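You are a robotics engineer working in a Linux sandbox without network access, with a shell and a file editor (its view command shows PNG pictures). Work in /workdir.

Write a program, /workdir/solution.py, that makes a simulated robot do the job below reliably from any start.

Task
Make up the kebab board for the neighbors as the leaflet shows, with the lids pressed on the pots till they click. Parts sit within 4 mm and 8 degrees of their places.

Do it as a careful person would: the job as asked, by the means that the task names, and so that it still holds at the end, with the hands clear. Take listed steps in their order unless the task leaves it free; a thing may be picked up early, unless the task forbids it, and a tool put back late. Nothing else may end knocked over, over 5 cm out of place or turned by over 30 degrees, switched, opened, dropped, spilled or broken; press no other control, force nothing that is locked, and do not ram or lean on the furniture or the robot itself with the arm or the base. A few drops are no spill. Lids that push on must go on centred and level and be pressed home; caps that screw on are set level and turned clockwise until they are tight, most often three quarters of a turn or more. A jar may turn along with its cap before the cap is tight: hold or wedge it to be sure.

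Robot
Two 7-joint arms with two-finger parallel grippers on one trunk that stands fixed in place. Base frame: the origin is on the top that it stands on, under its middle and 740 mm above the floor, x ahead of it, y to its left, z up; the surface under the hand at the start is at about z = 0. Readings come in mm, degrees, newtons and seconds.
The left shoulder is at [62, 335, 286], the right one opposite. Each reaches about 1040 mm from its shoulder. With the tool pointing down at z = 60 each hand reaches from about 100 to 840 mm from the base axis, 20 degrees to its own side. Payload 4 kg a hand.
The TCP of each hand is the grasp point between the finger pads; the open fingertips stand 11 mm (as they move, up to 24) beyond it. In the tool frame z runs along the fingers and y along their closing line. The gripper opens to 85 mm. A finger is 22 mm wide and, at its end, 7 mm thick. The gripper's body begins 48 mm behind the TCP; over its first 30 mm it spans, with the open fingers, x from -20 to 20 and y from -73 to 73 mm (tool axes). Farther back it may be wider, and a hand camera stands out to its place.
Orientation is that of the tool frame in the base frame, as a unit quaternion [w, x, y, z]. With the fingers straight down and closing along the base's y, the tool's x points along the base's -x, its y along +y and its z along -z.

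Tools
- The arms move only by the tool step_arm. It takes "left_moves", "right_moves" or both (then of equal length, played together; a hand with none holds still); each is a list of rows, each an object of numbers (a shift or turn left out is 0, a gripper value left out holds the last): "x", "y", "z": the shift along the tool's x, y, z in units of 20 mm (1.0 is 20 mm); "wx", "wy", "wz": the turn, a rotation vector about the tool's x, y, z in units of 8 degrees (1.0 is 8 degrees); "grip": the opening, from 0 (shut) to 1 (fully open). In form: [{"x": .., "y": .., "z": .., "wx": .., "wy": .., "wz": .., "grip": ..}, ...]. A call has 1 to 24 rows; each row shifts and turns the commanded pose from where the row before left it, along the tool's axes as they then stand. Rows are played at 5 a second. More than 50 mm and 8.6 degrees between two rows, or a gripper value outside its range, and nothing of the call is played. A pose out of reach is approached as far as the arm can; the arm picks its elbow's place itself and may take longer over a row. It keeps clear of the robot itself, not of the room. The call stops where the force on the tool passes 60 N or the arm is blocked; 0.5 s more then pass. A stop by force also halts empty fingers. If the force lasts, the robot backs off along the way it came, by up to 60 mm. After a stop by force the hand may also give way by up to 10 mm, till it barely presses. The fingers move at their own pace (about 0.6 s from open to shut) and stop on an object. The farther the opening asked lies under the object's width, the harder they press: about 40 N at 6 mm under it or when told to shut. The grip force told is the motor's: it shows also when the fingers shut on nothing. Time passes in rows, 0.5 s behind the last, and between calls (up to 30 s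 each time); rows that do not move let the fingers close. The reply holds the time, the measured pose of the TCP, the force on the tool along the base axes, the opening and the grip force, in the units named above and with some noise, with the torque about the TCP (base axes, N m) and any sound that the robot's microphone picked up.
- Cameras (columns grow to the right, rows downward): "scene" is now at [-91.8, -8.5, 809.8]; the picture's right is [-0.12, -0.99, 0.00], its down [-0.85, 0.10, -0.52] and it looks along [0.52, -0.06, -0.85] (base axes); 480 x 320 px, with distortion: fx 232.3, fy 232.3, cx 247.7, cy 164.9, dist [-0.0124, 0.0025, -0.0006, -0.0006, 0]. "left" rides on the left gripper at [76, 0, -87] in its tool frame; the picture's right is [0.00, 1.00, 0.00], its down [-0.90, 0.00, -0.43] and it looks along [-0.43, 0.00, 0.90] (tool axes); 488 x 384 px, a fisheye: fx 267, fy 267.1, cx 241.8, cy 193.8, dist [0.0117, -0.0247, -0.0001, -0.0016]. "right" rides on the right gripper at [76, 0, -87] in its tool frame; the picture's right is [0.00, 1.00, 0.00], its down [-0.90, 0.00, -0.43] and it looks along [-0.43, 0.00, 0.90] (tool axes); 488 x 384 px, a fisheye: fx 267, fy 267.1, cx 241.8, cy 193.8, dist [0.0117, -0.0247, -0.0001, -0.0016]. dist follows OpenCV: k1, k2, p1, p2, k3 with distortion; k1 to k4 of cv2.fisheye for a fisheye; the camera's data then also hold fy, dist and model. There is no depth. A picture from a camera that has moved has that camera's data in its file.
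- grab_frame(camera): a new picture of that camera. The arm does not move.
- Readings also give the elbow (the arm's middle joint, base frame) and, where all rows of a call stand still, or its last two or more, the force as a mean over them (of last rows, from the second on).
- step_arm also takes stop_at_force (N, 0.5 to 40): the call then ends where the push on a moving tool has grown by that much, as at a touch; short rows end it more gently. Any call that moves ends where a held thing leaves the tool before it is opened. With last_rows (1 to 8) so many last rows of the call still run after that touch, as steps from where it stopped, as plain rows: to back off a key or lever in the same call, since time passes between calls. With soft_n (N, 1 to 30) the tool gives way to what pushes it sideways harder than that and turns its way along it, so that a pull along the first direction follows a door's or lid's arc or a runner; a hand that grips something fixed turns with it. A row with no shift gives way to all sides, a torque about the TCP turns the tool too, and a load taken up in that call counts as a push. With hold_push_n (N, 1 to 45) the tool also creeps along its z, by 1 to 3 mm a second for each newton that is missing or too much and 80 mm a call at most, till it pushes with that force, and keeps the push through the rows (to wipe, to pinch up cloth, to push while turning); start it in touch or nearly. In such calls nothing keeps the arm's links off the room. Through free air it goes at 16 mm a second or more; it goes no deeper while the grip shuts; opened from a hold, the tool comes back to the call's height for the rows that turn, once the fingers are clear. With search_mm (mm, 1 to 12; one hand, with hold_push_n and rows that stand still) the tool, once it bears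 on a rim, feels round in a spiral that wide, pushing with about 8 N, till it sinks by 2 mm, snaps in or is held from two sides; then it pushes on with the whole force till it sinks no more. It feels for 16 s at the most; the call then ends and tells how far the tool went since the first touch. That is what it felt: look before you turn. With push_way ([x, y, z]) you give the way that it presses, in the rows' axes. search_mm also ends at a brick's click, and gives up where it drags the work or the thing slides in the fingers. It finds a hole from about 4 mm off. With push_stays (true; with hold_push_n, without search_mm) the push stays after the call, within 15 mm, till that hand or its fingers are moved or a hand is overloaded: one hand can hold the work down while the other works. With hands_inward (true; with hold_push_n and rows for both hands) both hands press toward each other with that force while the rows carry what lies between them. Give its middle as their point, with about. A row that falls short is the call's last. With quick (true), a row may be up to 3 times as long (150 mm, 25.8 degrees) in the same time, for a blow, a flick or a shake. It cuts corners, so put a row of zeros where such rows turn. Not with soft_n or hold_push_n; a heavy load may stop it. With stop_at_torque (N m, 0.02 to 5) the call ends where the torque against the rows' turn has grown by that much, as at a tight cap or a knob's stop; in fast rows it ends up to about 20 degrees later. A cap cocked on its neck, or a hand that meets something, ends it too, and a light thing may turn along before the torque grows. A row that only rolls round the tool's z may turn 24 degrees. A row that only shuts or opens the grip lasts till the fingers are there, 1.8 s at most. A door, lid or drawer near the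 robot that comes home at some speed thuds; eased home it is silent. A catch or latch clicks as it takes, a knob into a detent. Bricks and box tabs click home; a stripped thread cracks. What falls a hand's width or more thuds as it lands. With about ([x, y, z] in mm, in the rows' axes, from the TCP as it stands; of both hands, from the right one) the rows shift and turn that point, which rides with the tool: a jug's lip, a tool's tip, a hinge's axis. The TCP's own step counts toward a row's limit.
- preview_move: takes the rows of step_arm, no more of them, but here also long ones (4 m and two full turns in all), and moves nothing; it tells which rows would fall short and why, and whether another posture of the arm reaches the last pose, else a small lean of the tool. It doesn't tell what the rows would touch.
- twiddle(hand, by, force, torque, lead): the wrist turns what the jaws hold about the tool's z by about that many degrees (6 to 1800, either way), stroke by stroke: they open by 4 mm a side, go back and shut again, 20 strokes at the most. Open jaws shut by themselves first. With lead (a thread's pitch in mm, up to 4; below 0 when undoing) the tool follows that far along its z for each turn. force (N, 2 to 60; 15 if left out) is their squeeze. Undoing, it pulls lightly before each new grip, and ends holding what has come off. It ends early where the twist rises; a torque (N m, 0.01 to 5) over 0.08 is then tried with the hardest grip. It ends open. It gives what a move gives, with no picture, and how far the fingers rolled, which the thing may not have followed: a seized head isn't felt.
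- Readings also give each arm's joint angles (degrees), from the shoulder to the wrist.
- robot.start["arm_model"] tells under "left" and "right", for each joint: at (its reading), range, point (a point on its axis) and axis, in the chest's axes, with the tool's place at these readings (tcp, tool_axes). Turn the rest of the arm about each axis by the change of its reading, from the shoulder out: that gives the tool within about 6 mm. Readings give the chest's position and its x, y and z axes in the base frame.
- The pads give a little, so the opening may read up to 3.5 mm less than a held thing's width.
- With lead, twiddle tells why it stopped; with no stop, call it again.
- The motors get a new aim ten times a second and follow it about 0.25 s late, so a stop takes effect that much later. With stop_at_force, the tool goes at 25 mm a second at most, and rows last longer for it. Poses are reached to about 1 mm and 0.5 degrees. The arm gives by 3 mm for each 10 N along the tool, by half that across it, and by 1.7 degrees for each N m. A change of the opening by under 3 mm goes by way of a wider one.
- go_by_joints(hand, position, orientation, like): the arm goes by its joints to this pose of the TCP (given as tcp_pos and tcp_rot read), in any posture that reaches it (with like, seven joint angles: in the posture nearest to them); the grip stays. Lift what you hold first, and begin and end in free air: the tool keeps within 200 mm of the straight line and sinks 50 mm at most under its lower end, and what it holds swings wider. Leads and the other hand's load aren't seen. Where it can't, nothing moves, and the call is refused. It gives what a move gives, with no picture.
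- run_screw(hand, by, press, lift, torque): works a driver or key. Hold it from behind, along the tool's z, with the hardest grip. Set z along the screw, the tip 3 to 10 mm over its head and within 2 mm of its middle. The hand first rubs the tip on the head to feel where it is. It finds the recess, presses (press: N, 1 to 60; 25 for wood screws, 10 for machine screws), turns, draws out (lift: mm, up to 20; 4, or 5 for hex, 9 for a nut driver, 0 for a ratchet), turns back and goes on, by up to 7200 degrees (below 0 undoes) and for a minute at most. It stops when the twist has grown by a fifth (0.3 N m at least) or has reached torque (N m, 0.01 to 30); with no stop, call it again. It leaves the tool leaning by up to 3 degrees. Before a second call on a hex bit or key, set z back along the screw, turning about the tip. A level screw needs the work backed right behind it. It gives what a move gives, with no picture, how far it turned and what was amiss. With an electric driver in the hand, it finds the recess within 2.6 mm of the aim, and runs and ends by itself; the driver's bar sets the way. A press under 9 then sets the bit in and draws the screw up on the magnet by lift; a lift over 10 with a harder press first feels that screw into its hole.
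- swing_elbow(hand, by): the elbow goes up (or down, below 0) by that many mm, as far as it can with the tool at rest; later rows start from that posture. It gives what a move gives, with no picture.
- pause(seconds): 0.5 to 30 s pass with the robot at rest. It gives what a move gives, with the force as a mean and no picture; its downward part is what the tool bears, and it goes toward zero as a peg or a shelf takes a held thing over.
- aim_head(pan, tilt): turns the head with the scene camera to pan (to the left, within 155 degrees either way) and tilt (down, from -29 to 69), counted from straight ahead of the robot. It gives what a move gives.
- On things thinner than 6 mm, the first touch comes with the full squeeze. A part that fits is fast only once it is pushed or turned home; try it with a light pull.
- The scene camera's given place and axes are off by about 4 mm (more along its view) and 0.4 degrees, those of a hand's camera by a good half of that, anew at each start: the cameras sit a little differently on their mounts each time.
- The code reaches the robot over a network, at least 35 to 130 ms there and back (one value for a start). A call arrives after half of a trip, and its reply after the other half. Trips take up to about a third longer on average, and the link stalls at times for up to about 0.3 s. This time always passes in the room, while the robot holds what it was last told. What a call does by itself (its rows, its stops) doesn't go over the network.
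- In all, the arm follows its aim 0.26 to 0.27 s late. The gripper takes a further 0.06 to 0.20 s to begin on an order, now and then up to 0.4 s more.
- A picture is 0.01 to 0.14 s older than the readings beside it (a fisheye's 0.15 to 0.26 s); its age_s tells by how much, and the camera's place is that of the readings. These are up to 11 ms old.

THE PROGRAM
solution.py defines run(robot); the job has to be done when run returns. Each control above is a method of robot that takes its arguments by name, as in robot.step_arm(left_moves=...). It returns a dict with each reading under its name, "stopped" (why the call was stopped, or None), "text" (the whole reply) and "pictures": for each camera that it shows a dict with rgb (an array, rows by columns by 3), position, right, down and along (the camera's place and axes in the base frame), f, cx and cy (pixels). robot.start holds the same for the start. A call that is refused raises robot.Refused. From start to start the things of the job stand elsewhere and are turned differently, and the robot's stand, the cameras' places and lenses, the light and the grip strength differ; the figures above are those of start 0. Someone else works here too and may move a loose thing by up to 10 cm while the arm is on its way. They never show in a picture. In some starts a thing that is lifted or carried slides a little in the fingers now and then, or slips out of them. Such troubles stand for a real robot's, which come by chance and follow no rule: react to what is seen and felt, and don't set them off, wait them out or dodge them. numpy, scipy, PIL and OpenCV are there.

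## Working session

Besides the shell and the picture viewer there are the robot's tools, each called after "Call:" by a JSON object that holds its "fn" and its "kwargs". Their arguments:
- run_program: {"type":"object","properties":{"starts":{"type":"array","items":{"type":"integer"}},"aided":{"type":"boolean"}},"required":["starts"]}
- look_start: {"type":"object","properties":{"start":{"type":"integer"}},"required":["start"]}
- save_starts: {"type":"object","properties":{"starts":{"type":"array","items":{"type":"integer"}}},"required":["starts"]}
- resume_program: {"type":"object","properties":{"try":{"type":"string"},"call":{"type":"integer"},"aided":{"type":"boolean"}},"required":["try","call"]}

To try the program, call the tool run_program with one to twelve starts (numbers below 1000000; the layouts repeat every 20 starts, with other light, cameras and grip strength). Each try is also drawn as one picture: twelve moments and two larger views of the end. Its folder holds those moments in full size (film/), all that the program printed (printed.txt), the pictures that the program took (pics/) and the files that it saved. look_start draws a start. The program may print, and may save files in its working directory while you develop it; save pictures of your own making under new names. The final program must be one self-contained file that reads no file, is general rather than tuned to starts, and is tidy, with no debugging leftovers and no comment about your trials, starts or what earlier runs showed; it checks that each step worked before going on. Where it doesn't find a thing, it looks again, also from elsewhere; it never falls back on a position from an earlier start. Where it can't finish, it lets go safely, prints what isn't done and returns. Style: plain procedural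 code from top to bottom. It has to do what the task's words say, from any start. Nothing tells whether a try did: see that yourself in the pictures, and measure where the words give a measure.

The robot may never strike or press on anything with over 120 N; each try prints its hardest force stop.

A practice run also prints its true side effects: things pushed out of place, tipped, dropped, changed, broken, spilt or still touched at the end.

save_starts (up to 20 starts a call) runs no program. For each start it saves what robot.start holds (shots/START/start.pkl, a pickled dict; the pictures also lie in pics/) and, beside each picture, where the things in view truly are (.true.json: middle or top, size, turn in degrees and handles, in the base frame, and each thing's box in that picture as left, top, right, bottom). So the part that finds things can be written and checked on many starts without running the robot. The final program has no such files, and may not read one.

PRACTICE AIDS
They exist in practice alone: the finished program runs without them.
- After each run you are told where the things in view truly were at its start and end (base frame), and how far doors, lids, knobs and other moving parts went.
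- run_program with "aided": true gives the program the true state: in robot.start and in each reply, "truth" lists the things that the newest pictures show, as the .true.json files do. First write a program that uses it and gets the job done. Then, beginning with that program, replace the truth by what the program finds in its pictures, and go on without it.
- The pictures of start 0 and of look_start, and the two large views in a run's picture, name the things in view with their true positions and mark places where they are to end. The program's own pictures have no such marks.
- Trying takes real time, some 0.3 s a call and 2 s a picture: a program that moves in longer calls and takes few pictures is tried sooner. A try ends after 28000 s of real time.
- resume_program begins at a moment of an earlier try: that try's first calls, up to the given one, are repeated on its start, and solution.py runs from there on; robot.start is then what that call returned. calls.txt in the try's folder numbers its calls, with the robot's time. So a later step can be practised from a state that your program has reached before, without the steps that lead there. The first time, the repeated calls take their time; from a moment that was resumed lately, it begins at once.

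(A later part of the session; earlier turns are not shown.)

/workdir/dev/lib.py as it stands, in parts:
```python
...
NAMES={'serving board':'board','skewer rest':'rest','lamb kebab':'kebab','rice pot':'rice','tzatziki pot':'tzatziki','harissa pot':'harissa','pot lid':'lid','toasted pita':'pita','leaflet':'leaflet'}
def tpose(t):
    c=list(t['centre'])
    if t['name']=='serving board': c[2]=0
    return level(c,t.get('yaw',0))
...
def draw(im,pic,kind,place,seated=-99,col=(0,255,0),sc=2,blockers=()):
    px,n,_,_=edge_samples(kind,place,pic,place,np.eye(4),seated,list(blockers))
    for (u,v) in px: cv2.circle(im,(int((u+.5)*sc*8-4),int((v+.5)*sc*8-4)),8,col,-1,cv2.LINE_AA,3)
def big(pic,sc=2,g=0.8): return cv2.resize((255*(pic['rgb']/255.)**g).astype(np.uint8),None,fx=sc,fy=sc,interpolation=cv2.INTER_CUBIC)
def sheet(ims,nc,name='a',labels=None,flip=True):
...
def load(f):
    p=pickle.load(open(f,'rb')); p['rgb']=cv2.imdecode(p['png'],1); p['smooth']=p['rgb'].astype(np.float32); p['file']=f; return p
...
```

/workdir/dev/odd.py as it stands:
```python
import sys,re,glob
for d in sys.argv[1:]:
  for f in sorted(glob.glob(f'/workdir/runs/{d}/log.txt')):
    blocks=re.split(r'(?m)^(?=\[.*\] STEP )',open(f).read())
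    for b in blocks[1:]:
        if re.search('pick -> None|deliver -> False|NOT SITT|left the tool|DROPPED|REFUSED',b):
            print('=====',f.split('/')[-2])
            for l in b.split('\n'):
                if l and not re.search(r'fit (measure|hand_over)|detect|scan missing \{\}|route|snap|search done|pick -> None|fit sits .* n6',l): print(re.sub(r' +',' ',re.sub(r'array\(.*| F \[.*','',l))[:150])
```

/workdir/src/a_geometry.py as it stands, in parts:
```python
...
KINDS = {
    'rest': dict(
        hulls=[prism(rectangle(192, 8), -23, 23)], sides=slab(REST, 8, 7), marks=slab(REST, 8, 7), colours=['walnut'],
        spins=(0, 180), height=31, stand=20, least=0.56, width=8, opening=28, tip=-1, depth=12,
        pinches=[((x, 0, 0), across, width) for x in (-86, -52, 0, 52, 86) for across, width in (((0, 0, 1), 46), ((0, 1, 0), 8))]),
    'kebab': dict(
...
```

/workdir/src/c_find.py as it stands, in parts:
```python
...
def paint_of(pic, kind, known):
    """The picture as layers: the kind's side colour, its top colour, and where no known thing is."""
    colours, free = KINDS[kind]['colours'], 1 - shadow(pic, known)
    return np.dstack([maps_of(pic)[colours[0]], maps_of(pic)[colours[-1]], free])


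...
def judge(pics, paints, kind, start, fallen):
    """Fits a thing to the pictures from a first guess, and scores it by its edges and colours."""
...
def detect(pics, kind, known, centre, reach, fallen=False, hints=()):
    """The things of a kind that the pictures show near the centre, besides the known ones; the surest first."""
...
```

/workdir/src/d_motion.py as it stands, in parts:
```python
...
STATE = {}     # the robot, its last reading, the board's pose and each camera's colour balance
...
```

View /workdir/out/a.png

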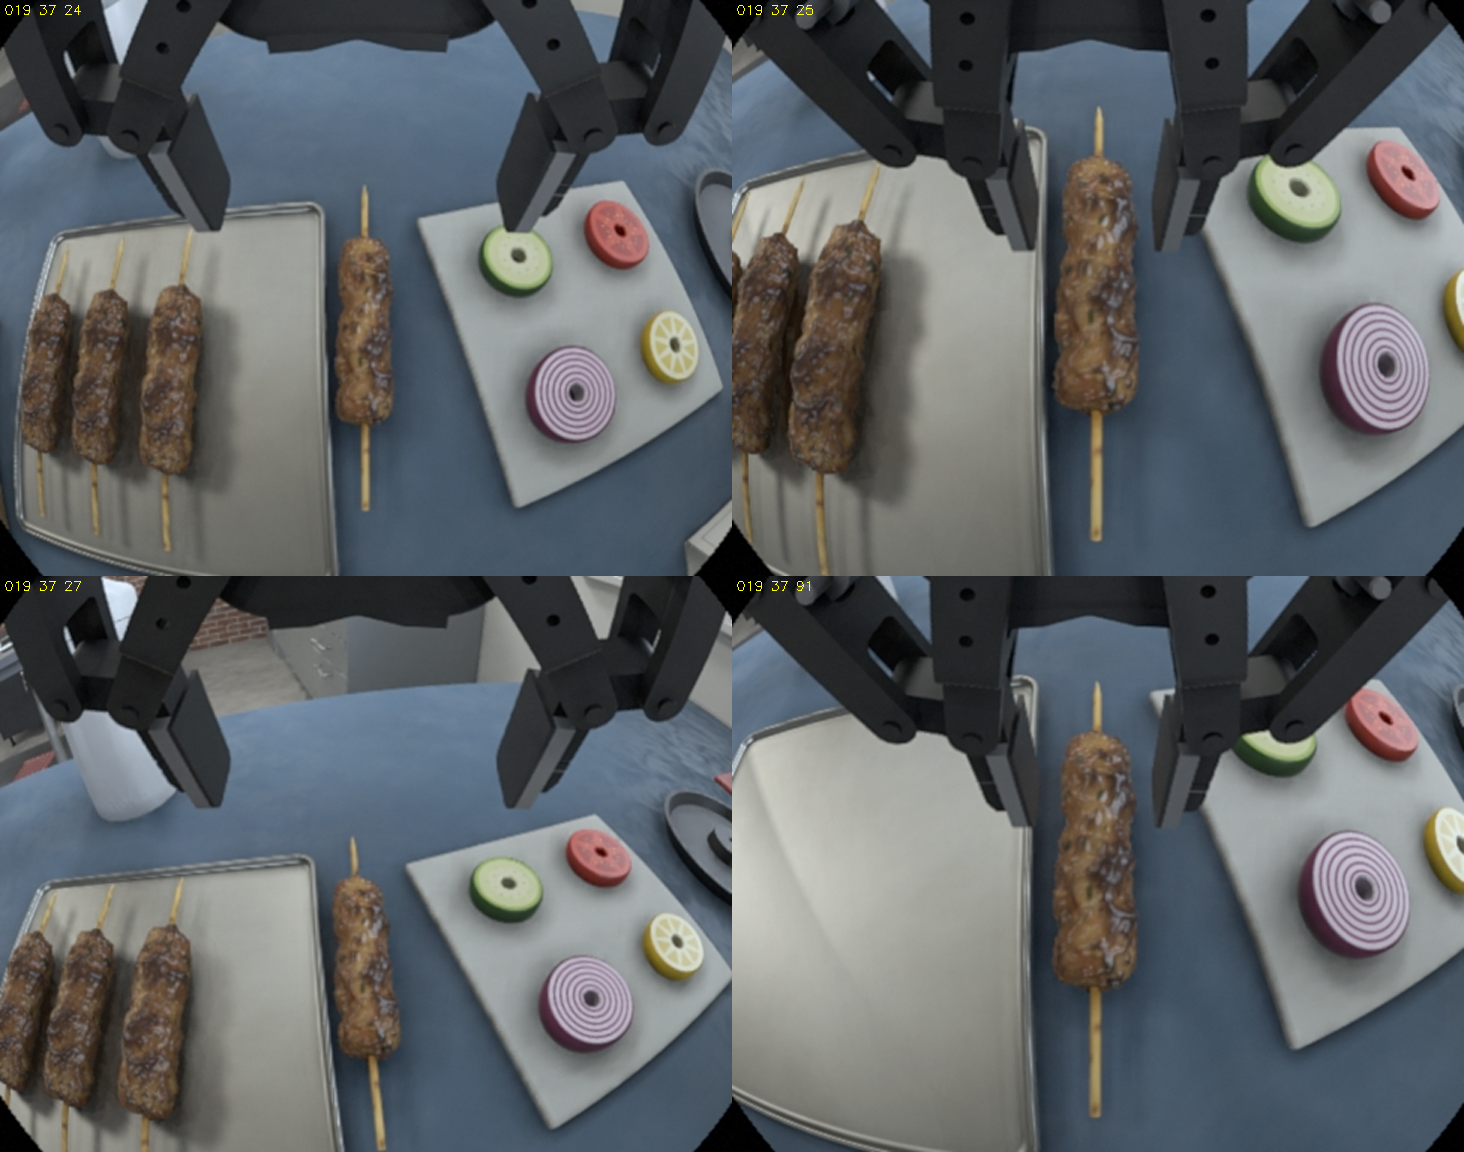

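```bash
cd /workdir && python3 dev/odd.py 019_start34 019_start39 019_start36 | grep -v "fit refit\|feel free\|grasp -> True"
```

```text
===== 019_start34
[84 t205 p21] STEP 1 rest
[84 t205 p21] choose rest [472. 420. 31.] t0 y-99 e0.77 c0.87 cost 14 left lean 10 w 8 
[96 t228 p23] pick -> ('left', 'gap', 8.2, 
[101 t234 p24] deliver/lower/steer/move !! stopped in row 4 (left hand): the held thing left the tool; the commanded pose is now the measured one
[101 t237 p24] lower early 46.5 aside 0 gap 0.2
[101 t237 p24] deliver -> False gap 0.2 [194.5 120.7 109.9 93.1 10. ] [ 30 24 -40 129 26 44 -3]
[101 t237 p24] LOST left rest [194.5 120.7 109.9]
[104 t240 p24] SEARCH rest [194.5 120.7 109.9]
[116 t262 p28] IDENTIFY rest [194.5 122.8 39.5] 3 -> ['rest(F) [194. 123. 39.] t0 y-87 e0.71 c0.84']
[116 t262 p28] choose rest(F) [194. 123. 39.] t0 y-87 e0.71 c0.84 cost 17 left lean 10 w 8 
[128 t296 p30] pick -> ('left', 'gap', 8.1, 
[138 t308 p32] lower early 1.0 aside 0 gap 8.1
[141 t311 p32] deliver -> True gap 85.2 [194. 103. 172.4 93.5 9.8] [ 12 26 -67 121 28 62 -10]
[155 t335 p36] fit sits rest n3 q 0.69 v 1.00 moved [-0.1 0.1 0.4 -0.8 -0. 0.2] err [0.1 0.6 0.4] tilt 1/0
[155 t335 p36] fit sits rest n3 q 0.67 v 1.00 moved [ 0.1 0.2 0.7 -0.1 0. -0. ] err [-0.1 0.4 -0.2] tilt 179/0
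===== 019_start34
[464 t815 p91] STEP 13 pita
[464 t815 p91] choose pita [ 439. -373. 47.] t0 y-85 e0.84 c0.78 cost 33 right lean 0 w 9 
[478 t843 p93] pick -> ('right', 'gap', 9.1, 
[489 t856 p95] lower early 18.9 aside 0 gap 9.1
[500 t867 p97] lower early 18.8 aside 0 gap 9.1
[511 t878 p99] lower early 19.3 aside 1.5 gap 9.1
[522 t890 p101] lower early 20.0 aside -1.5 gap 9.1
[533 t901 p103] lower early 20.1 aside 0 gap 9.1
[536 t905 p103] deliver -> True gap 85.2 [ 283. -117.3 209.2 -86.6 0.3] [-14 22 -75 117 26 59 19]
[538 t906 p104] fit sits pita n1 q 0.44 v 1.00 moved [-3.2 0.4 -0.5 -0.2 -1.5 0.5] err [ 1.1 -18.4 -3.5] tilt 2/57
[538 t906 p104] NOT SITTING 13
[547 t921 p107] fit sits pita n3 q 0.34 v 1.00 moved [-1.1 -1.8 2.4 0.8 -1.2 0.7] err [ -1. -20.7 -0.6] tilt 1/57
[547 t921 p107] NOT SITTING 13
[556 t934 p110] IDENTIFY pita [ 282.8 -116.7 47. ] 3 -> ['pita(F) [282. -96. 49.] t56 y-85 e0.61 c0.88']
[556 t934 p110] choose pita(F) [282. -96. 49.] t56 y-85 e0.61 c0.88 cost 51 right lean 36 w 9 
[569 t966 p112] pick -> ('right', 'gap', 9.3, 
[579 t986 p114] lower early -0.9 aside 0 gap 9.3
[582 t990 p114] deliver -> True gap 85.4 [279.6 -76.6 184.5 -86.7 20. ] [ 22 36 -56 103 35 80 0]
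[593 t1006 p118] fit sits pita n3 q 0.64 v 1.00 moved [ 0.8 0. -1.5 0.1 0.3 0. ] err [-0.4 -0.3 -1.5] tilt 0/0
[593 t1006 p118] fit sits pita n3 q 0.53 v 1.00 moved [ 0.8 -0.4 3.2 0.8 0.8 -1.6] err [ 0.4 -6.7 10.5] tilt 115/0
[593 t1006 p118] fit sits pita n3 q 0.50 v 1.00 moved [ 1.1 -0.2 1.5 0.4 -1.3 1. ] err [-0.6 7.1 12.9] tilt 115/0
===== 019_start39
[95 t195 p23] STEP 1 rest
[95 t195 p23] SEARCH rest [572.1 433.2 31. ]
[98 t198 p24] scan missing {'rest': 1}
[111 t224 p28] IDENTIFY rest [579. 414.1 39.6] 3 -> ['rest [609. 446. 31.] t0 y-71 e0.63 c0.68']
[111 t224 p28] choose rest [609. 446. 31.] t0 y-71 e0.63 c0.68 cost 24 left lean 10 w 8 
[114 t244 p29] scan missing {'rest': 1}
[114 t244 p29] SEARCH rest [609.4 446. 31. ]
[128 t277 p33] IDENTIFY rest [570.9 440.7 33.5] 3 -> ['rest(F) [610. 446. 31.] t178 y109 e0.62 c0.60']
[128 t277 p33] choose rest(F) [610. 446. 31.] t178 y109 e0.62 c0.60 cost 32 left lean 2 w 8 RELAY
[140 t312 p35] HAND OVER left
[140 t312 p35] meeting cost 13
[142 t320 p35] REFUSED go_by_joints it found no way there; nothing moved {'hand': 'right', 'position': [386.9815382373167, -131.00156428102693, 204.71
[143 t323 p35] REFUSED go_by_joints it found no way there; nothing moved {'hand': 'right', 'position': [386.9815382373167, -131.00156428102693, 204.71
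[145 t326 p35] REFUSED go_by_joints it found no way there; nothing moved {'hand': 'right', 'position': [386.9815382373167, -131.00156428102693, 204.71
[152 t332 p37] meeting cost 161
[170 t370 p40] handed -> right
[170 t370 p40] pick -> ('right', 'gap', 7.9, 
[180 t386 p42] lower early 0.0 aside 0 gap 7.9
[183 t390 p42] deliver -> True gap 85.1 [237.5 88.5 147.3 97.2 39.6] [ 49 23 2 131 -96 30 -41]
[195 t410 p46] fit sits rest n3 q 0.72 v 1.00 moved [-0.1 -0.6 -0.8 -0.4 0. 0.1] err [ 0.4 -0.2 -0.8] tilt 0/0
[195 t410 p46] fit sits rest n3 q 0.67 v 1.00 moved [-0.1 -0.2 0.1 0.3 -0. -0. ] err [ 0.2 -0.3 -0.8] tilt 180/0
===== 019_start39
[332 t617 p71] STEP 7 tzatziki
[332 t617 p71] choose tzatziki [ 189. -452. 21.] t0 y-26 e0.69 c0.88 cost 63 left lean 20 w 52.2 
[341 t634 p73] grasp -> False gap 85.2
[354 t667 p76] IDENTIFY tzatziki [ 188.7 -451.8 21. ] 3 -> ['tzatziki(F) [ 258. -408. 20.] t0 y103 e0.73 c0.80']
[354 t667 p76] choose tzatziki(F) [ 258. -408. 20.] t0 y103 e0.73 c0.80 cost 39 left lean 20 w 52.2 
[366 t690 p78] pick -> ('left', 'gap', 52.3, 
[376 t704 p80] lower early 0.2 aside 0 gap 52.3
[379 t708 p80] deliver -> True gap 85.5 [ 355. 36. 166.6 -157.8 20.3] [ 4 38 -44 95 8 63 -70]
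[390 t723 p84] fit sits tzatziki n3 q 0.74 v 1.00 moved [-1. 0.5 -0.5 0.3 -0.8 0.1] err [ 0.2 0.3 -0.5] tilt 1/0
===== 019_start36
[80 t181 p20] STEP 1 rest
[80 t181 p20] choose rest [488. 253. 31.] t0 y75 e0.71 c0.91 cost 14 right lean 10 w 8 
[83 t185 p21] scan missing {'rest': 1}
[83 t185 p21] SEARCH rest [488. 253.1 31. ]
[97 t231 p25] IDENTIFY rest [484.3 253.4 30.2] 3 -> ['rest(F) [483. 254. 31.] t155 y-105 e0.65 c0.86']
[97 t231 p25] choose rest(F) [483. 254. 31.] t155 y-105 e0.65 c0.86 cost 41 left lean 25 w 8 RELAY
[109 t270 p27] HAND OVER left
[109 t270 p27] meeting cost 11
[110 t274 p27] REFUSED go_by_joints it found no way there; nothing moved {'hand': 'left', 'position': [418.50178603790283, 34.803601314210326, 255.564
[111 t278 p27] REFUSED go_by_joints it found no way there; nothing moved {'hand': 'left', 'position': [418.50178603790283, 34.803601314210326, 255.564
[119 t289 p29] meeting cost 181
[137 t330 p32] handed -> right
[137 t330 p32] pick -> ('right', 'gap', 8.3, 
[147 t348 p34] lower early 0.5 aside 0 gap 8.3
[150 t352 p34] deliver -> True gap 85.2 [234.4 76.3 160.2 -83.7 29.8] [ 56 51 -37 71 31 96 1]
[161 t367 p38] fit sits rest n3 q 0.72 v 1.00 moved [-0.2 0.1 0. -0.8 -0.1 0.3] err [ 0.2 -0.4 0. ] tilt 1/0
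[161 t367 p38] fit sits rest n3 q 0.68 v 1.00 moved [ 0. 0.2 -0. -0.7 -0. -0. ] err [-0.1 -0.4 0. ] tilt 179/0
```

```bash
cd /workdir && python3 dev/odd.py 019_start28 019_start29 019_start3[012] | grep -v "feel free\|grasp -> True\|lower early\|deliver -> True\|pick ->"
```

```text
===== 019_start28
[482 t882 p100] STEP 13 pita
[482 t882 p100] choose pita [ 469. -381. 47.] t0 y94 e0.79 c0.78 cost 4 right lean 0 w 9 
[485 t887 p101] choose pita [ 465. -310. 47.] t0 y93 e0.83 c0.61 cost 5 right lean 0 w 9 
[492 t898 p103] fit refit pita n1 q 0.79 v 1.00 moved [ 0. -0.3 0.3 0. 0. -0.1] err [1. 0.2 0.3] tilt 0/0
[513 t925 p106] fit sits pita n1 q 0.78 v 1.00 moved [ 0.2 -0.3 -0.5 -0.4 -0.4 -0.2] err [ 0.3 0.4 -0.5] tilt 1/0
===== 019_start29
[85 t188 p21] STEP 1 rest
[85 t188 p21] choose rest [609. 339. 31.] t0 y83 e0.64 c0.84 cost 161 left lean 10 w 8 
[92 t210 p23] fit refit rest n1 q 0.73 v 0.78 moved [-0.1 -0.6 0.4 0. 0. -0.2] err [0. 0.2 0.4] tilt 0/0
[97 t217 p23] pick/move/play !! stopped in row 2 (left hand): the held thing left the tool; the commanded pose is now the measured one
[97 t218 p23] LOST left rest [604.3 286.9 89.2]
[100 t221 p23] SEARCH rest [604.3 286.9 89.2]
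[115 t246 p27] IDENTIFY rest [607.7 348.4 72.7] 3 -> ['rest [610. 338. 31.] t0 y83 e0.73 c0.92']
[115 t246 p27] choose rest [610. 338. 31.] t0 y83 e0.73 c0.92 cost 186 left lean 10 w 8 
[122 t281 p29] fit refit rest n1 q 0.77 v 0.78 moved [-0.2 -0. 0.4 0. 0. -0. ] err [ 0. -0.1 0.4] tilt 0/0
[142 t308 p32] fit sits rest n1 q 0.66 v 0.90 moved [ 0.3 -0.1 1.1 0.1 -0.1 -0.4] err [ 0. -0.6 1.1] tilt 0/0
===== 019_start29
[253 t496 p52] STEP 6 rice
[253 t496 p52] choose rice [ 302. -489. 21.] t0 y-7 e0.68 c0.78 cost 15 right lean 0 w 52.2 
[261 t516 p54] fit refit rice n1 q 0.13 v 1.00 moved [-0.8 -1.4 -0.1 0. 0. -0. ] err [-81.4 24.2 -0.1] tilt 0/0
[263 t518 p54] grasp -> False gap 85.3
[272 t530 p57] IDENTIFY rice [ 302.4 -488.8 21. ] 3 -> ['rice [ 383. -514. 21.] t0 y-163 e0.71 c0.75']
[272 t530 p57] choose rice [ 383. -514. 21.] t0 y-163 e0.71 c0.75 cost 5 right lean 0 w 52.2 
[279 t550 p59] fit refit rice n1 q 0.72 v 1.00 moved [ 0.4 0.2 -0.1 0. 0. -0. ] err [ 0.4 0.5 -0.1] tilt 0/0
[299 t579 p62] fit sits rice n1 q 0.88 v 1.00 moved [-0.3 0.4 0.1 -0.6 0.9 -0.2] err [ 0.2 -0.1 0.1] tilt 1/0
===== 019_start30
[107 t218 p25] STEP 2 kebab
[107 t218 p25] choose kebab [321. 468. 16.] t0 y169 e0.80 c0.95 cost 12 left lean 0 w 29 
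[110 t224 p26] choose kebab [279. 534. 16.] t0 y-6 e0.77 c0.91 cost 9 left lean 0 w 29 
[117 t244 p28] fit refit kebab n1 q 0.68 v 1.00 moved [ 0.3 -0.1 -0.1 0. 0. -0.1] err [-0.1 -0.5 -0.3] tilt 0/0
[137 t271 p31] fit sits kebab n1 q 0.64 v 0.90 moved [ 0.1 -0.2 0.1 -0. 1.1 -0.4] err [-0.9 0.2 0.1] tilt 1/4
===== 019_start31
[145 t311 p32] STEP 3 kebab
[145 t311 p32] choose kebab [429. 334. 13.] t0 y-177 e0.74 c0.87 cost 5 left lean 0 w 29 
[148 t317 p33] choose kebab [429. 334. 13.] t0 y3 e0.76 c0.90 cost 13 left lean 0 w 29 
[155 t336 p35] fit refit kebab n1 q 0.71 v 1.00 moved [ 0.5 0.3 -0. 0. 0. 0. ] err [ 0.7 0.1 -0.4] tilt 0/0
[176 t370 p38] fit sits kebab n1 q 0.63 v 0.90 moved [ 0.2 0.1 -0.8 -0. 1. 0.2] err [-0.4 -0.3 -0.8] tilt 1/7
===== 019_start31
[234 t473 p48] STEP 6 rice
[234 t473 p48] choose rice [ 378. -574. 21.] t0 y-31 e0.80 c0.79 cost 4 right lean 0 w 52.2 
[241 t488 p50] fit refit rice n1 q 0.19 v 1.00 moved [ 2. 1.7 -0.1 0. 0. -0. ] err [ 21.1 -66.4 -0.1] tilt 0/0
[243 t490 p50] grasp -> False gap 85.0
[252 t506 p53] IDENTIFY rice [ 377.8 -573.9 21. ] 3 -> ['rice [ 359. -507. 21.] t0 y-178 e0.74 c0.80']
[252 t506 p53] choose rice [ 359. -507. 21.] t0 y-178 e0.74 c0.80 cost 5 right lean 0 w 52.2 
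[259 t526 p55] fit refit rice n1 q 0.70 v 1.00 moved [-0.1 0.2 -0.4 0. 0. 0.2] err [ 0.1 -0.5 -0.4] tilt 0/0
[280 t554 p58] fit sits rice n1 q 0.88 v 1.00 moved [-0.2 -1. 0.3 0.1 0.5 0. ] err [0.4 1.1 0.3] tilt 1/0
===== 019_start32
[223 t417 p46] STEP 6 rice
[223 t417 p46] choose rice [ 350. -288. 21.] t0 y68 e0.62 c0.62 cost 14 left lean 10 w 52.2 
[230 t434 p48] fit refit rice n1 q 0.14 v 1.00 moved [ 0.3 -7.2 0.1 0. 0. 0. ] err [-44.3 26.3 0.1] tilt 0/0
[232 t436 p48] grasp -> False gap 85.0
[243 t460 p51] IDENTIFY rice [ 350.3 -287.6 21. ] 3 -> ['rice [ 402. -315. 21.] t0 y-28 e0.76 c0.76']
[243 t460 p51] choose rice [ 402. -315. 21.] t0 y-28 e0.76 c0.76 cost 4 right lean 0 w 52.2 
[250 t480 p53] fit refit rice n1 q 0.71 v 1.00 moved [ 0. -0.1 -0.3 0. 0. -0. ] err [ 0.3 0.4 -0.3] tilt 0/0
[270 t507 p56] fit sits rice n1 q 0.88 v 1.00 moved [ 0.2 0.6 0.3 0.7 -0.8 0.1] err [0.6 0.4 0.3] tilt 1/0
```

```bash
cd /workdir && awk '/STEP 12/,/lower early 18.8/' runs/019_start34/log.txt | cut -c1-170 | grep -v "fit measure"; grep -A16 SURVEY runs/019_start34/log.txt | grep pita; cat > dev/m3.py <<'E'
exec(open('/workdir/dev/lib.py').read())
ims=[];lab=[]
for a in sys.argv[2:]:
    r,s,n=a.split(':'); kind=sys.argv[1]
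    p=load(f'/workdir/runs/{r}_start{s}/p{int(n):03d}.pkl')
    STATE.update(balance=p['white'],wall=p['wall'],leaflets=p['leaflets'])
    known=[t for t in p['things'] if t['kind']!=kind or t['step'] is not None]+[dict(kind='board',pose=p['board'])]
    hints=[t['pose'] for t in p['things'] if t['kind']==kind and not t['fallen'] and t['step'] is None]
    eye=p['eye'][:3,3]
    R=detect([p],kind,known,eye,1.1*eye[2],hints=hints)
    print(a,p['stack'][-2:],'hints',[h[:3,3].round() for h in hints]); 
    for t in R: print('    ',t['pose'][:3,3].round(),'%.2f %.2f %.2f %.2f'%(t['edges'],t['colours'],t['seen'],t['score']))
    paints=[paint_of(p,kind,known)]
    im=big(p,1.5)
    for t in p['truth']:
        if NAMES.get(t['name'])==kind:
            j=judge([p],paints,kind,tpose(t),False); print('   truth',t['centre'],t['tilt'],'->',j['pose'][:3,3].round(),'%.2f %.2f %.2f %.2f'%(j['edges'],j['colours'],j['seen'],j['score']))
    for t in R[:3]: draw(im,p,kind,t['pose'],KINDS[kind]['stand']-1,sc=1.5)
    ims.append(im); lab.append(a)
sheet(ims,2,labels=lab)
E
python3 dev/m3.py pita 019:34:91 019:34:92 019:34:93 019:34:94
```

```text
[437 t777 p86] STEP 12 pita
[437 t777 p86]   choose pita [ 430. -259.   47.] t0 y96 e0.84 c0.81 cost 16 left lean 10 w 9 
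[440 t783 p87]   scan missing {}
[444 t790 p88]   fit refit pita n1 q 0.74 v 1.00 moved [ 0.1  0.2  0.3  0.   0.  -0.1] err [0.8 0.6 0.3] tilt 0/0
[446 t794 p88]   feel free [ -0.4  -6.6 -35.5] at [ 429.1 -257.9   81. ] F [0.6, 0.8, -0.1]
[447 t794 p88]   grasp -> True gap 8.9
[449 t797 p88]  pick -> ('left', 'gap', 8.9, array([ 429.5, -245.3,  181.9,   94.3,    9.7]), array([ 43,  55, -34,  48,  25,  73,  17]))
[459 t810 p90]   lower early 0.3 aside 0 gap 8.9 F [0.3, -0.2, 0.5]
[462 t814 p90]  deliver -> True gap 85.3 [353.5 -90.3 188.5  93.2  10.1] [ 21  37 -49  92  28  55   9]
[464 t815 p91]   fit sits pita n1 q 0.79 v 1.00 moved [-0.2 -1.5 -0.6 -0.   0.4 -0.7] err [ 0.9  0.2 -0.6] tilt 0/0
[464 t815 p91] STEP 13 pita
[464 t815 p91]   choose pita [ 439. -373.   47.] t0 y-85 e0.84 c0.78 cost 33 right lean 0 w 9 
[469 t829 p92]   scan missing {}
[473 t836 p93]   fit refit pita n1 q 0.71 v 1.00 moved [-0.1 -0.3  0.2  0.   0.  -0.3] err [  1.3 -15.    0.2] tilt 0/0
[475 t839 p93]   feel free [ -0.5  -0.1 -35.6] at [ 439.3 -374.1   79.3] F [-0.2, -0.1, -0.2]
[476 t840 p93]   grasp -> True gap 9.1
[478 t843 p93]  pick -> ('right', 'gap', 9.1, array([ 440.1, -373.7,  180.2,  -85.5,    0.3]), array([-47,  31, -59, 107,  31,  59,  69]))
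[489 t856 p95]   lower early 18.9 aside 0 gap 9.1 F [0.4, -0.1, -0.9]
[500 t867 p97]   lower early 18.8 aside 0 gap 9.1 F [-0.1, 0.1, 0.3]
    pita [ 446. -459.   47.] t0 y95 e0.69 c0.96 
    pita [ 438. -359.   47.] t0 y95 e0.79 c0.97 
    pita [ 430. -259.   47.] t0 y95 e0.78 c0.97 
019:34:91 ['do_step', 'pick'] hints [array([ 439., -373.,   47.]), array([ 445., -459.,   47.])]
     [ 446. -457.   47.] 0.86 0.78 1.00 0.73
     [ 440. -374.   47.] 0.69 0.62 1.00 0.51
   truth [355.0, -113.0, 47.0] 0 -> [ 355. -113.   47.] 0.00 0.00 0.00 0.00
   truth [438.0, -359.0, 47.0] 0 -> [ 438. -359.   47.] 0.85 0.51 1.00 0.57
   truth [446.0, -459.0, 47.0] 0 -> [ 446. -457.   47.] 0.85 0.76 1.00 0.71
019:34:92 ['pick', 'grasp'] hints [array([ 446., -457.,   47.]), array([ 440., -374.,   47.])]
     [ 446. -456.   47.] 0.76 0.67 1.00 0.59
     [ 439. -374.   47.] 0.70 0.65 1.00 0.54
     [ 449. -513.   47.] 0.52 0.59 0.73 0.38
   truth [355.0, -113.0, 47.0] 0 -> [ 355. -113.   47.] 0.00 0.00 0.00 0.00
   truth [438.0, -359.0, 47.0] 0 -> [ 438. -359.   47.] 0.82 0.49 1.00 0.54
   truth [446.0, -459.0, 47.0] 0 -> [ 446. -456.   47.] 0.76 0.73 1.00 0.63
019:34:93 ['deliver', 'measure'] hints [array([ 446., -457.,   47.])]
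   truth [355.0, -113.0, 47.0] 0 -> [ 355. -113.   47.] 0.56 0.00 1.00 0.19
   truth [281.0, -102.0, 127.0] 0 -> [ 282. -101.  127.] 0.68 0.58 0.74 0.49
   truth [446.0, -459.0, 47.0] 0 -> [ 446. -459.   47.] 0.00 0.19 0.00 0.00
019:34:94 ['lower', 'measure'] hints [array([ 446., -457.,   47.])]
     [ 283. -128.   47.] 0.69 0.42 0.58 0.40
   truth [355.0, -113.0, 47.0] 0 -> [ 355. -113.   47.] 0.59 0.00 0.80 0.20
   truth [282.0, -102.0, 73.0] 1 -> [ 282. -102.   73.] 0.63 0.22 0.71 0.30
   truth [446.0, -459.0, 47.0] 0 -> [ 446. -459.   47.] 0.00 0.00 0.00 0.00
```

View /workdir/out/a.png

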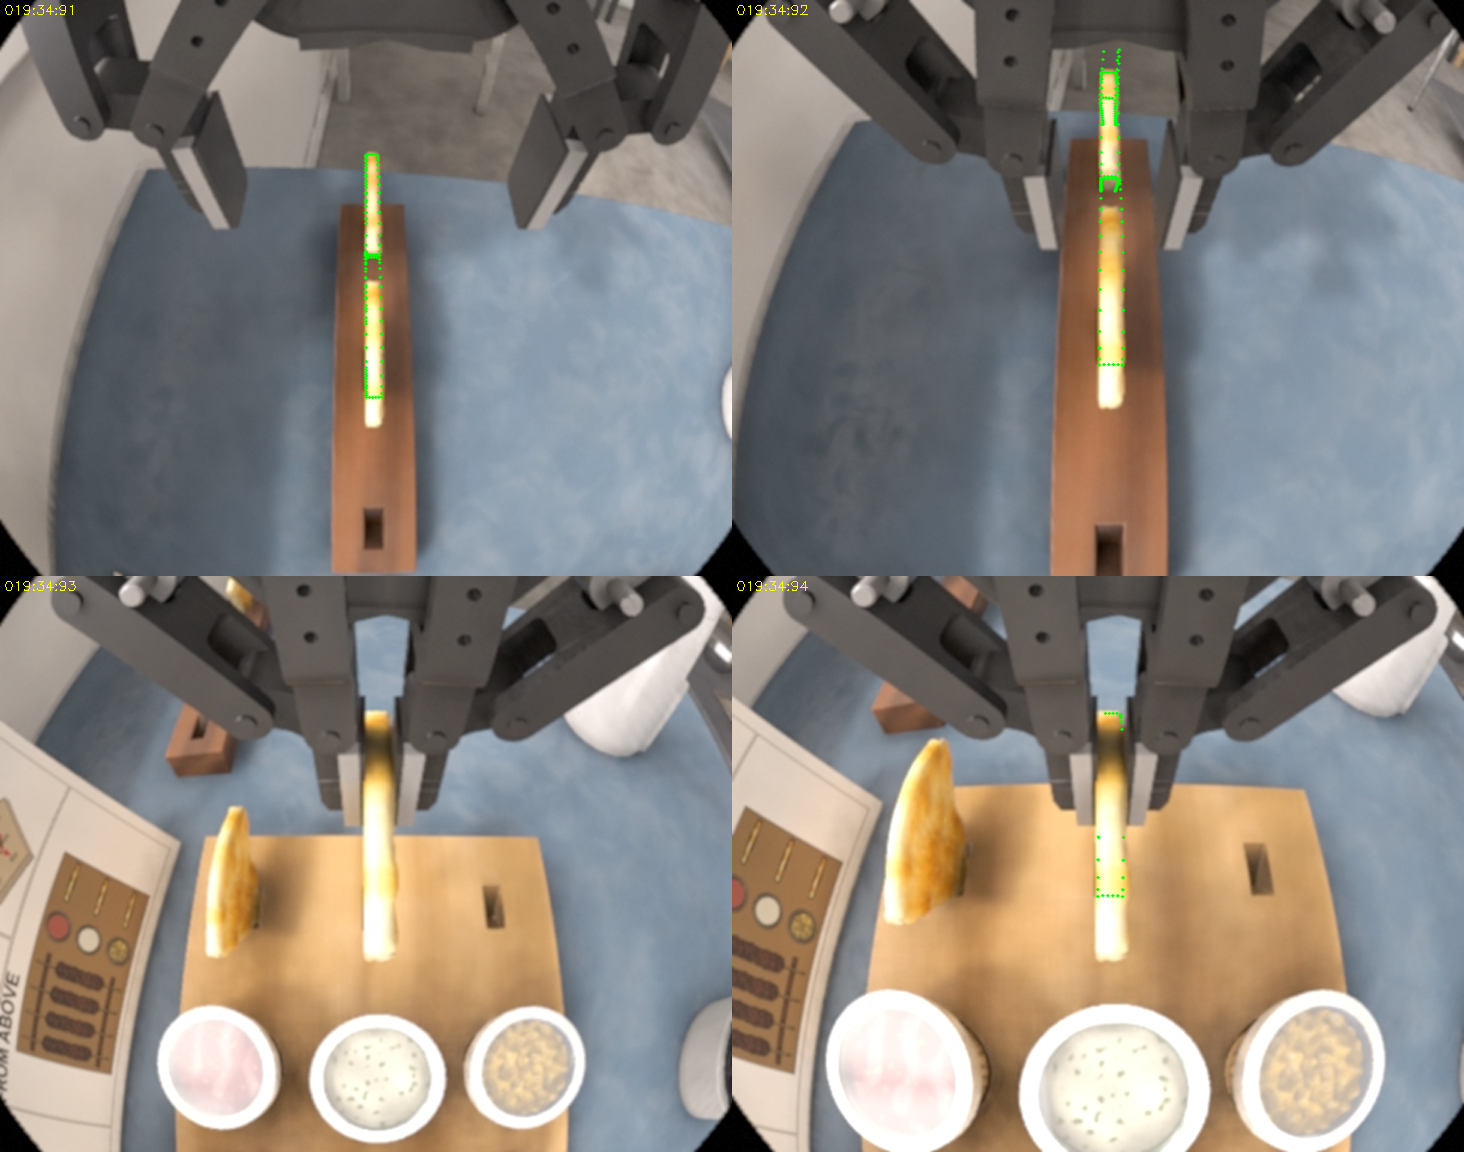

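```bash
cd /workdir && awk '/STEP 0/,/IDENTIFY/' runs/019_start39/log.txt | cut -c1-170 | grep -v "fit measure"; grep -A16 SURVEY runs/019_start39/log.txt | grep " rest"; python3 dev/m3.py rest 019:39:17 019:39:28 019:36:20 019:39:23
```

```text
[55 t133 p16] STEP 0 rest
[55 t133 p16]   choose rest [572. 433.  31.] t0 y-71 e0.64 c0.71 cost 8 left lean 0 w 8 
[59 t142 p17]   scan missing {'rest': 1}
[63 t154 p18]   fit refit rest n1 q 0.62 v 1.00 moved [-0.2 -0.4 -0.   0.   0.  -0. ] err [-0.2  0.9 -0. ] tilt 0/0
[65 t157 p18]   feel free [  0.5  -0.7 -35.4] at [571.3 432.5  54.5] F [-0.9, 0.7, -0.2]
[66 t158 p18]   grasp -> True gap 7.8
[68 t161 p18]  pick -> ('left', 'gap', 7.8, array([572.3, 434.6, 153.8, 109.4,   0.1]), array([-25,  39, -22,  83,  16,  61,  69]))
[79 t177 p20]   lower early 8.8 aside 0 gap 7.8 F [0.0, 0.0, -1.3]
[90 t190 p22]   lower early -0.0 aside 0 gap 7.8 F [-0.2, -0.6, -0.1]
[93 t194 p22]  deliver -> True gap 85.0 [376.8 178.5 172.5  97.    1.6] [ -1  20 -36 113  17  51  38]
[95 t195 p23]   fit sits rest n1 q 0.61 v 1.00 moved [ 0.5 -0.3  0.2 -0.3  0.   0.3] err [-0.7  0.   0.2] tilt 0/0
[95 t195 p23] STEP 1 rest
[95 t195 p23]  SEARCH rest [572.1 433.2  31. ]
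[98 t198 p24]     detect 1 ['rest(F) [603. 461.  88.] t43 y106 e0.57 c0.46', 'rest(F) [617. 429.  69.] t159 y110 e0.63 c0.27']
[98 t198 p24]   scan missing {'rest': 1}
[101 t204 p25]     detect 1 ['rest(F) [579. 414.  40.] t173 y-71 e0.87 c0.65']
[111 t224 p28]     detect 3 ['rest [609. 446.  31.] t0 y-71 e0.63 c0.68']
[111 t224 p28]     detect 3 ['rest(F) [611. 447.  31.] t5 y-71 e0.59 c0.67']
[111 t224 p28]   IDENTIFY rest [579.  414.1  39.6] 3 -> ['rest [609. 446.  31.] t0 y-71 e0.63 c0.68']
    rest [572. 433.  31.] t0 y-71 e0.64 c0.71 
    rest [609. 446.  31.] t0 y109 e0.59 c0.80 
[55 t133 p16] STEP 0 rest
019:39:17 ['pick', 'grasp'] hints [array([572., 434.,  31.])]
     [572. 434.  31.] 0.62 0.56 1.00 0.44
     [624. 380.  31.] 0.41 0.54 0.57 0.27
   truth [572.0, 433.0, 31.0] 0 -> [572. 434.  31.] 0.62 0.56 1.00 0.44
   truth [610.0, 446.0, 31.0] 0 -> [609. 447.  31.] 0.60 0.57 0.52 0.39
019:39:28 ['do_step', 'pick'] hints [array([609., 446.,  31.])]
     [609. 446.  31.] 0.65 0.41 1.00 0.39
   truth [376.0, 181.0, 39.0] 0 -> [376. 182.  39.] 0.56 0.00 0.45 0.16
   truth [610.0, 446.0, 31.0] 0 -> [617. 449.  31.] 0.51 0.10 1.00 0.21
019:36:20 ['do_step', 'pick'] hints [array([488., 253.,  31.])]
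     [492. 252.  31.] 0.53 0.85 1.00 0.48
     [483. 272.  31.] 0.45 0.89 1.00 0.42
   truth [393.0, -15.0, 39.0] 0 -> [393. -15.  39.] 0.67 0.00 0.09 0.15
   truth [485.0, 254.0, 30.0] 22 -> [492. 252.  30.] 0.55 0.82 1.00 0.48
019:39:23 ['glance', 'view'] hints []
   truth [376.0, 181.0, 39.0] 0 -> [377. 182.  39.] 0.69 0.00 0.74 0.23
   truth [610.0, 446.0, 31.0] 0 -> [618. 448.  31.] 0.57 0.23 1.00 0.28
```

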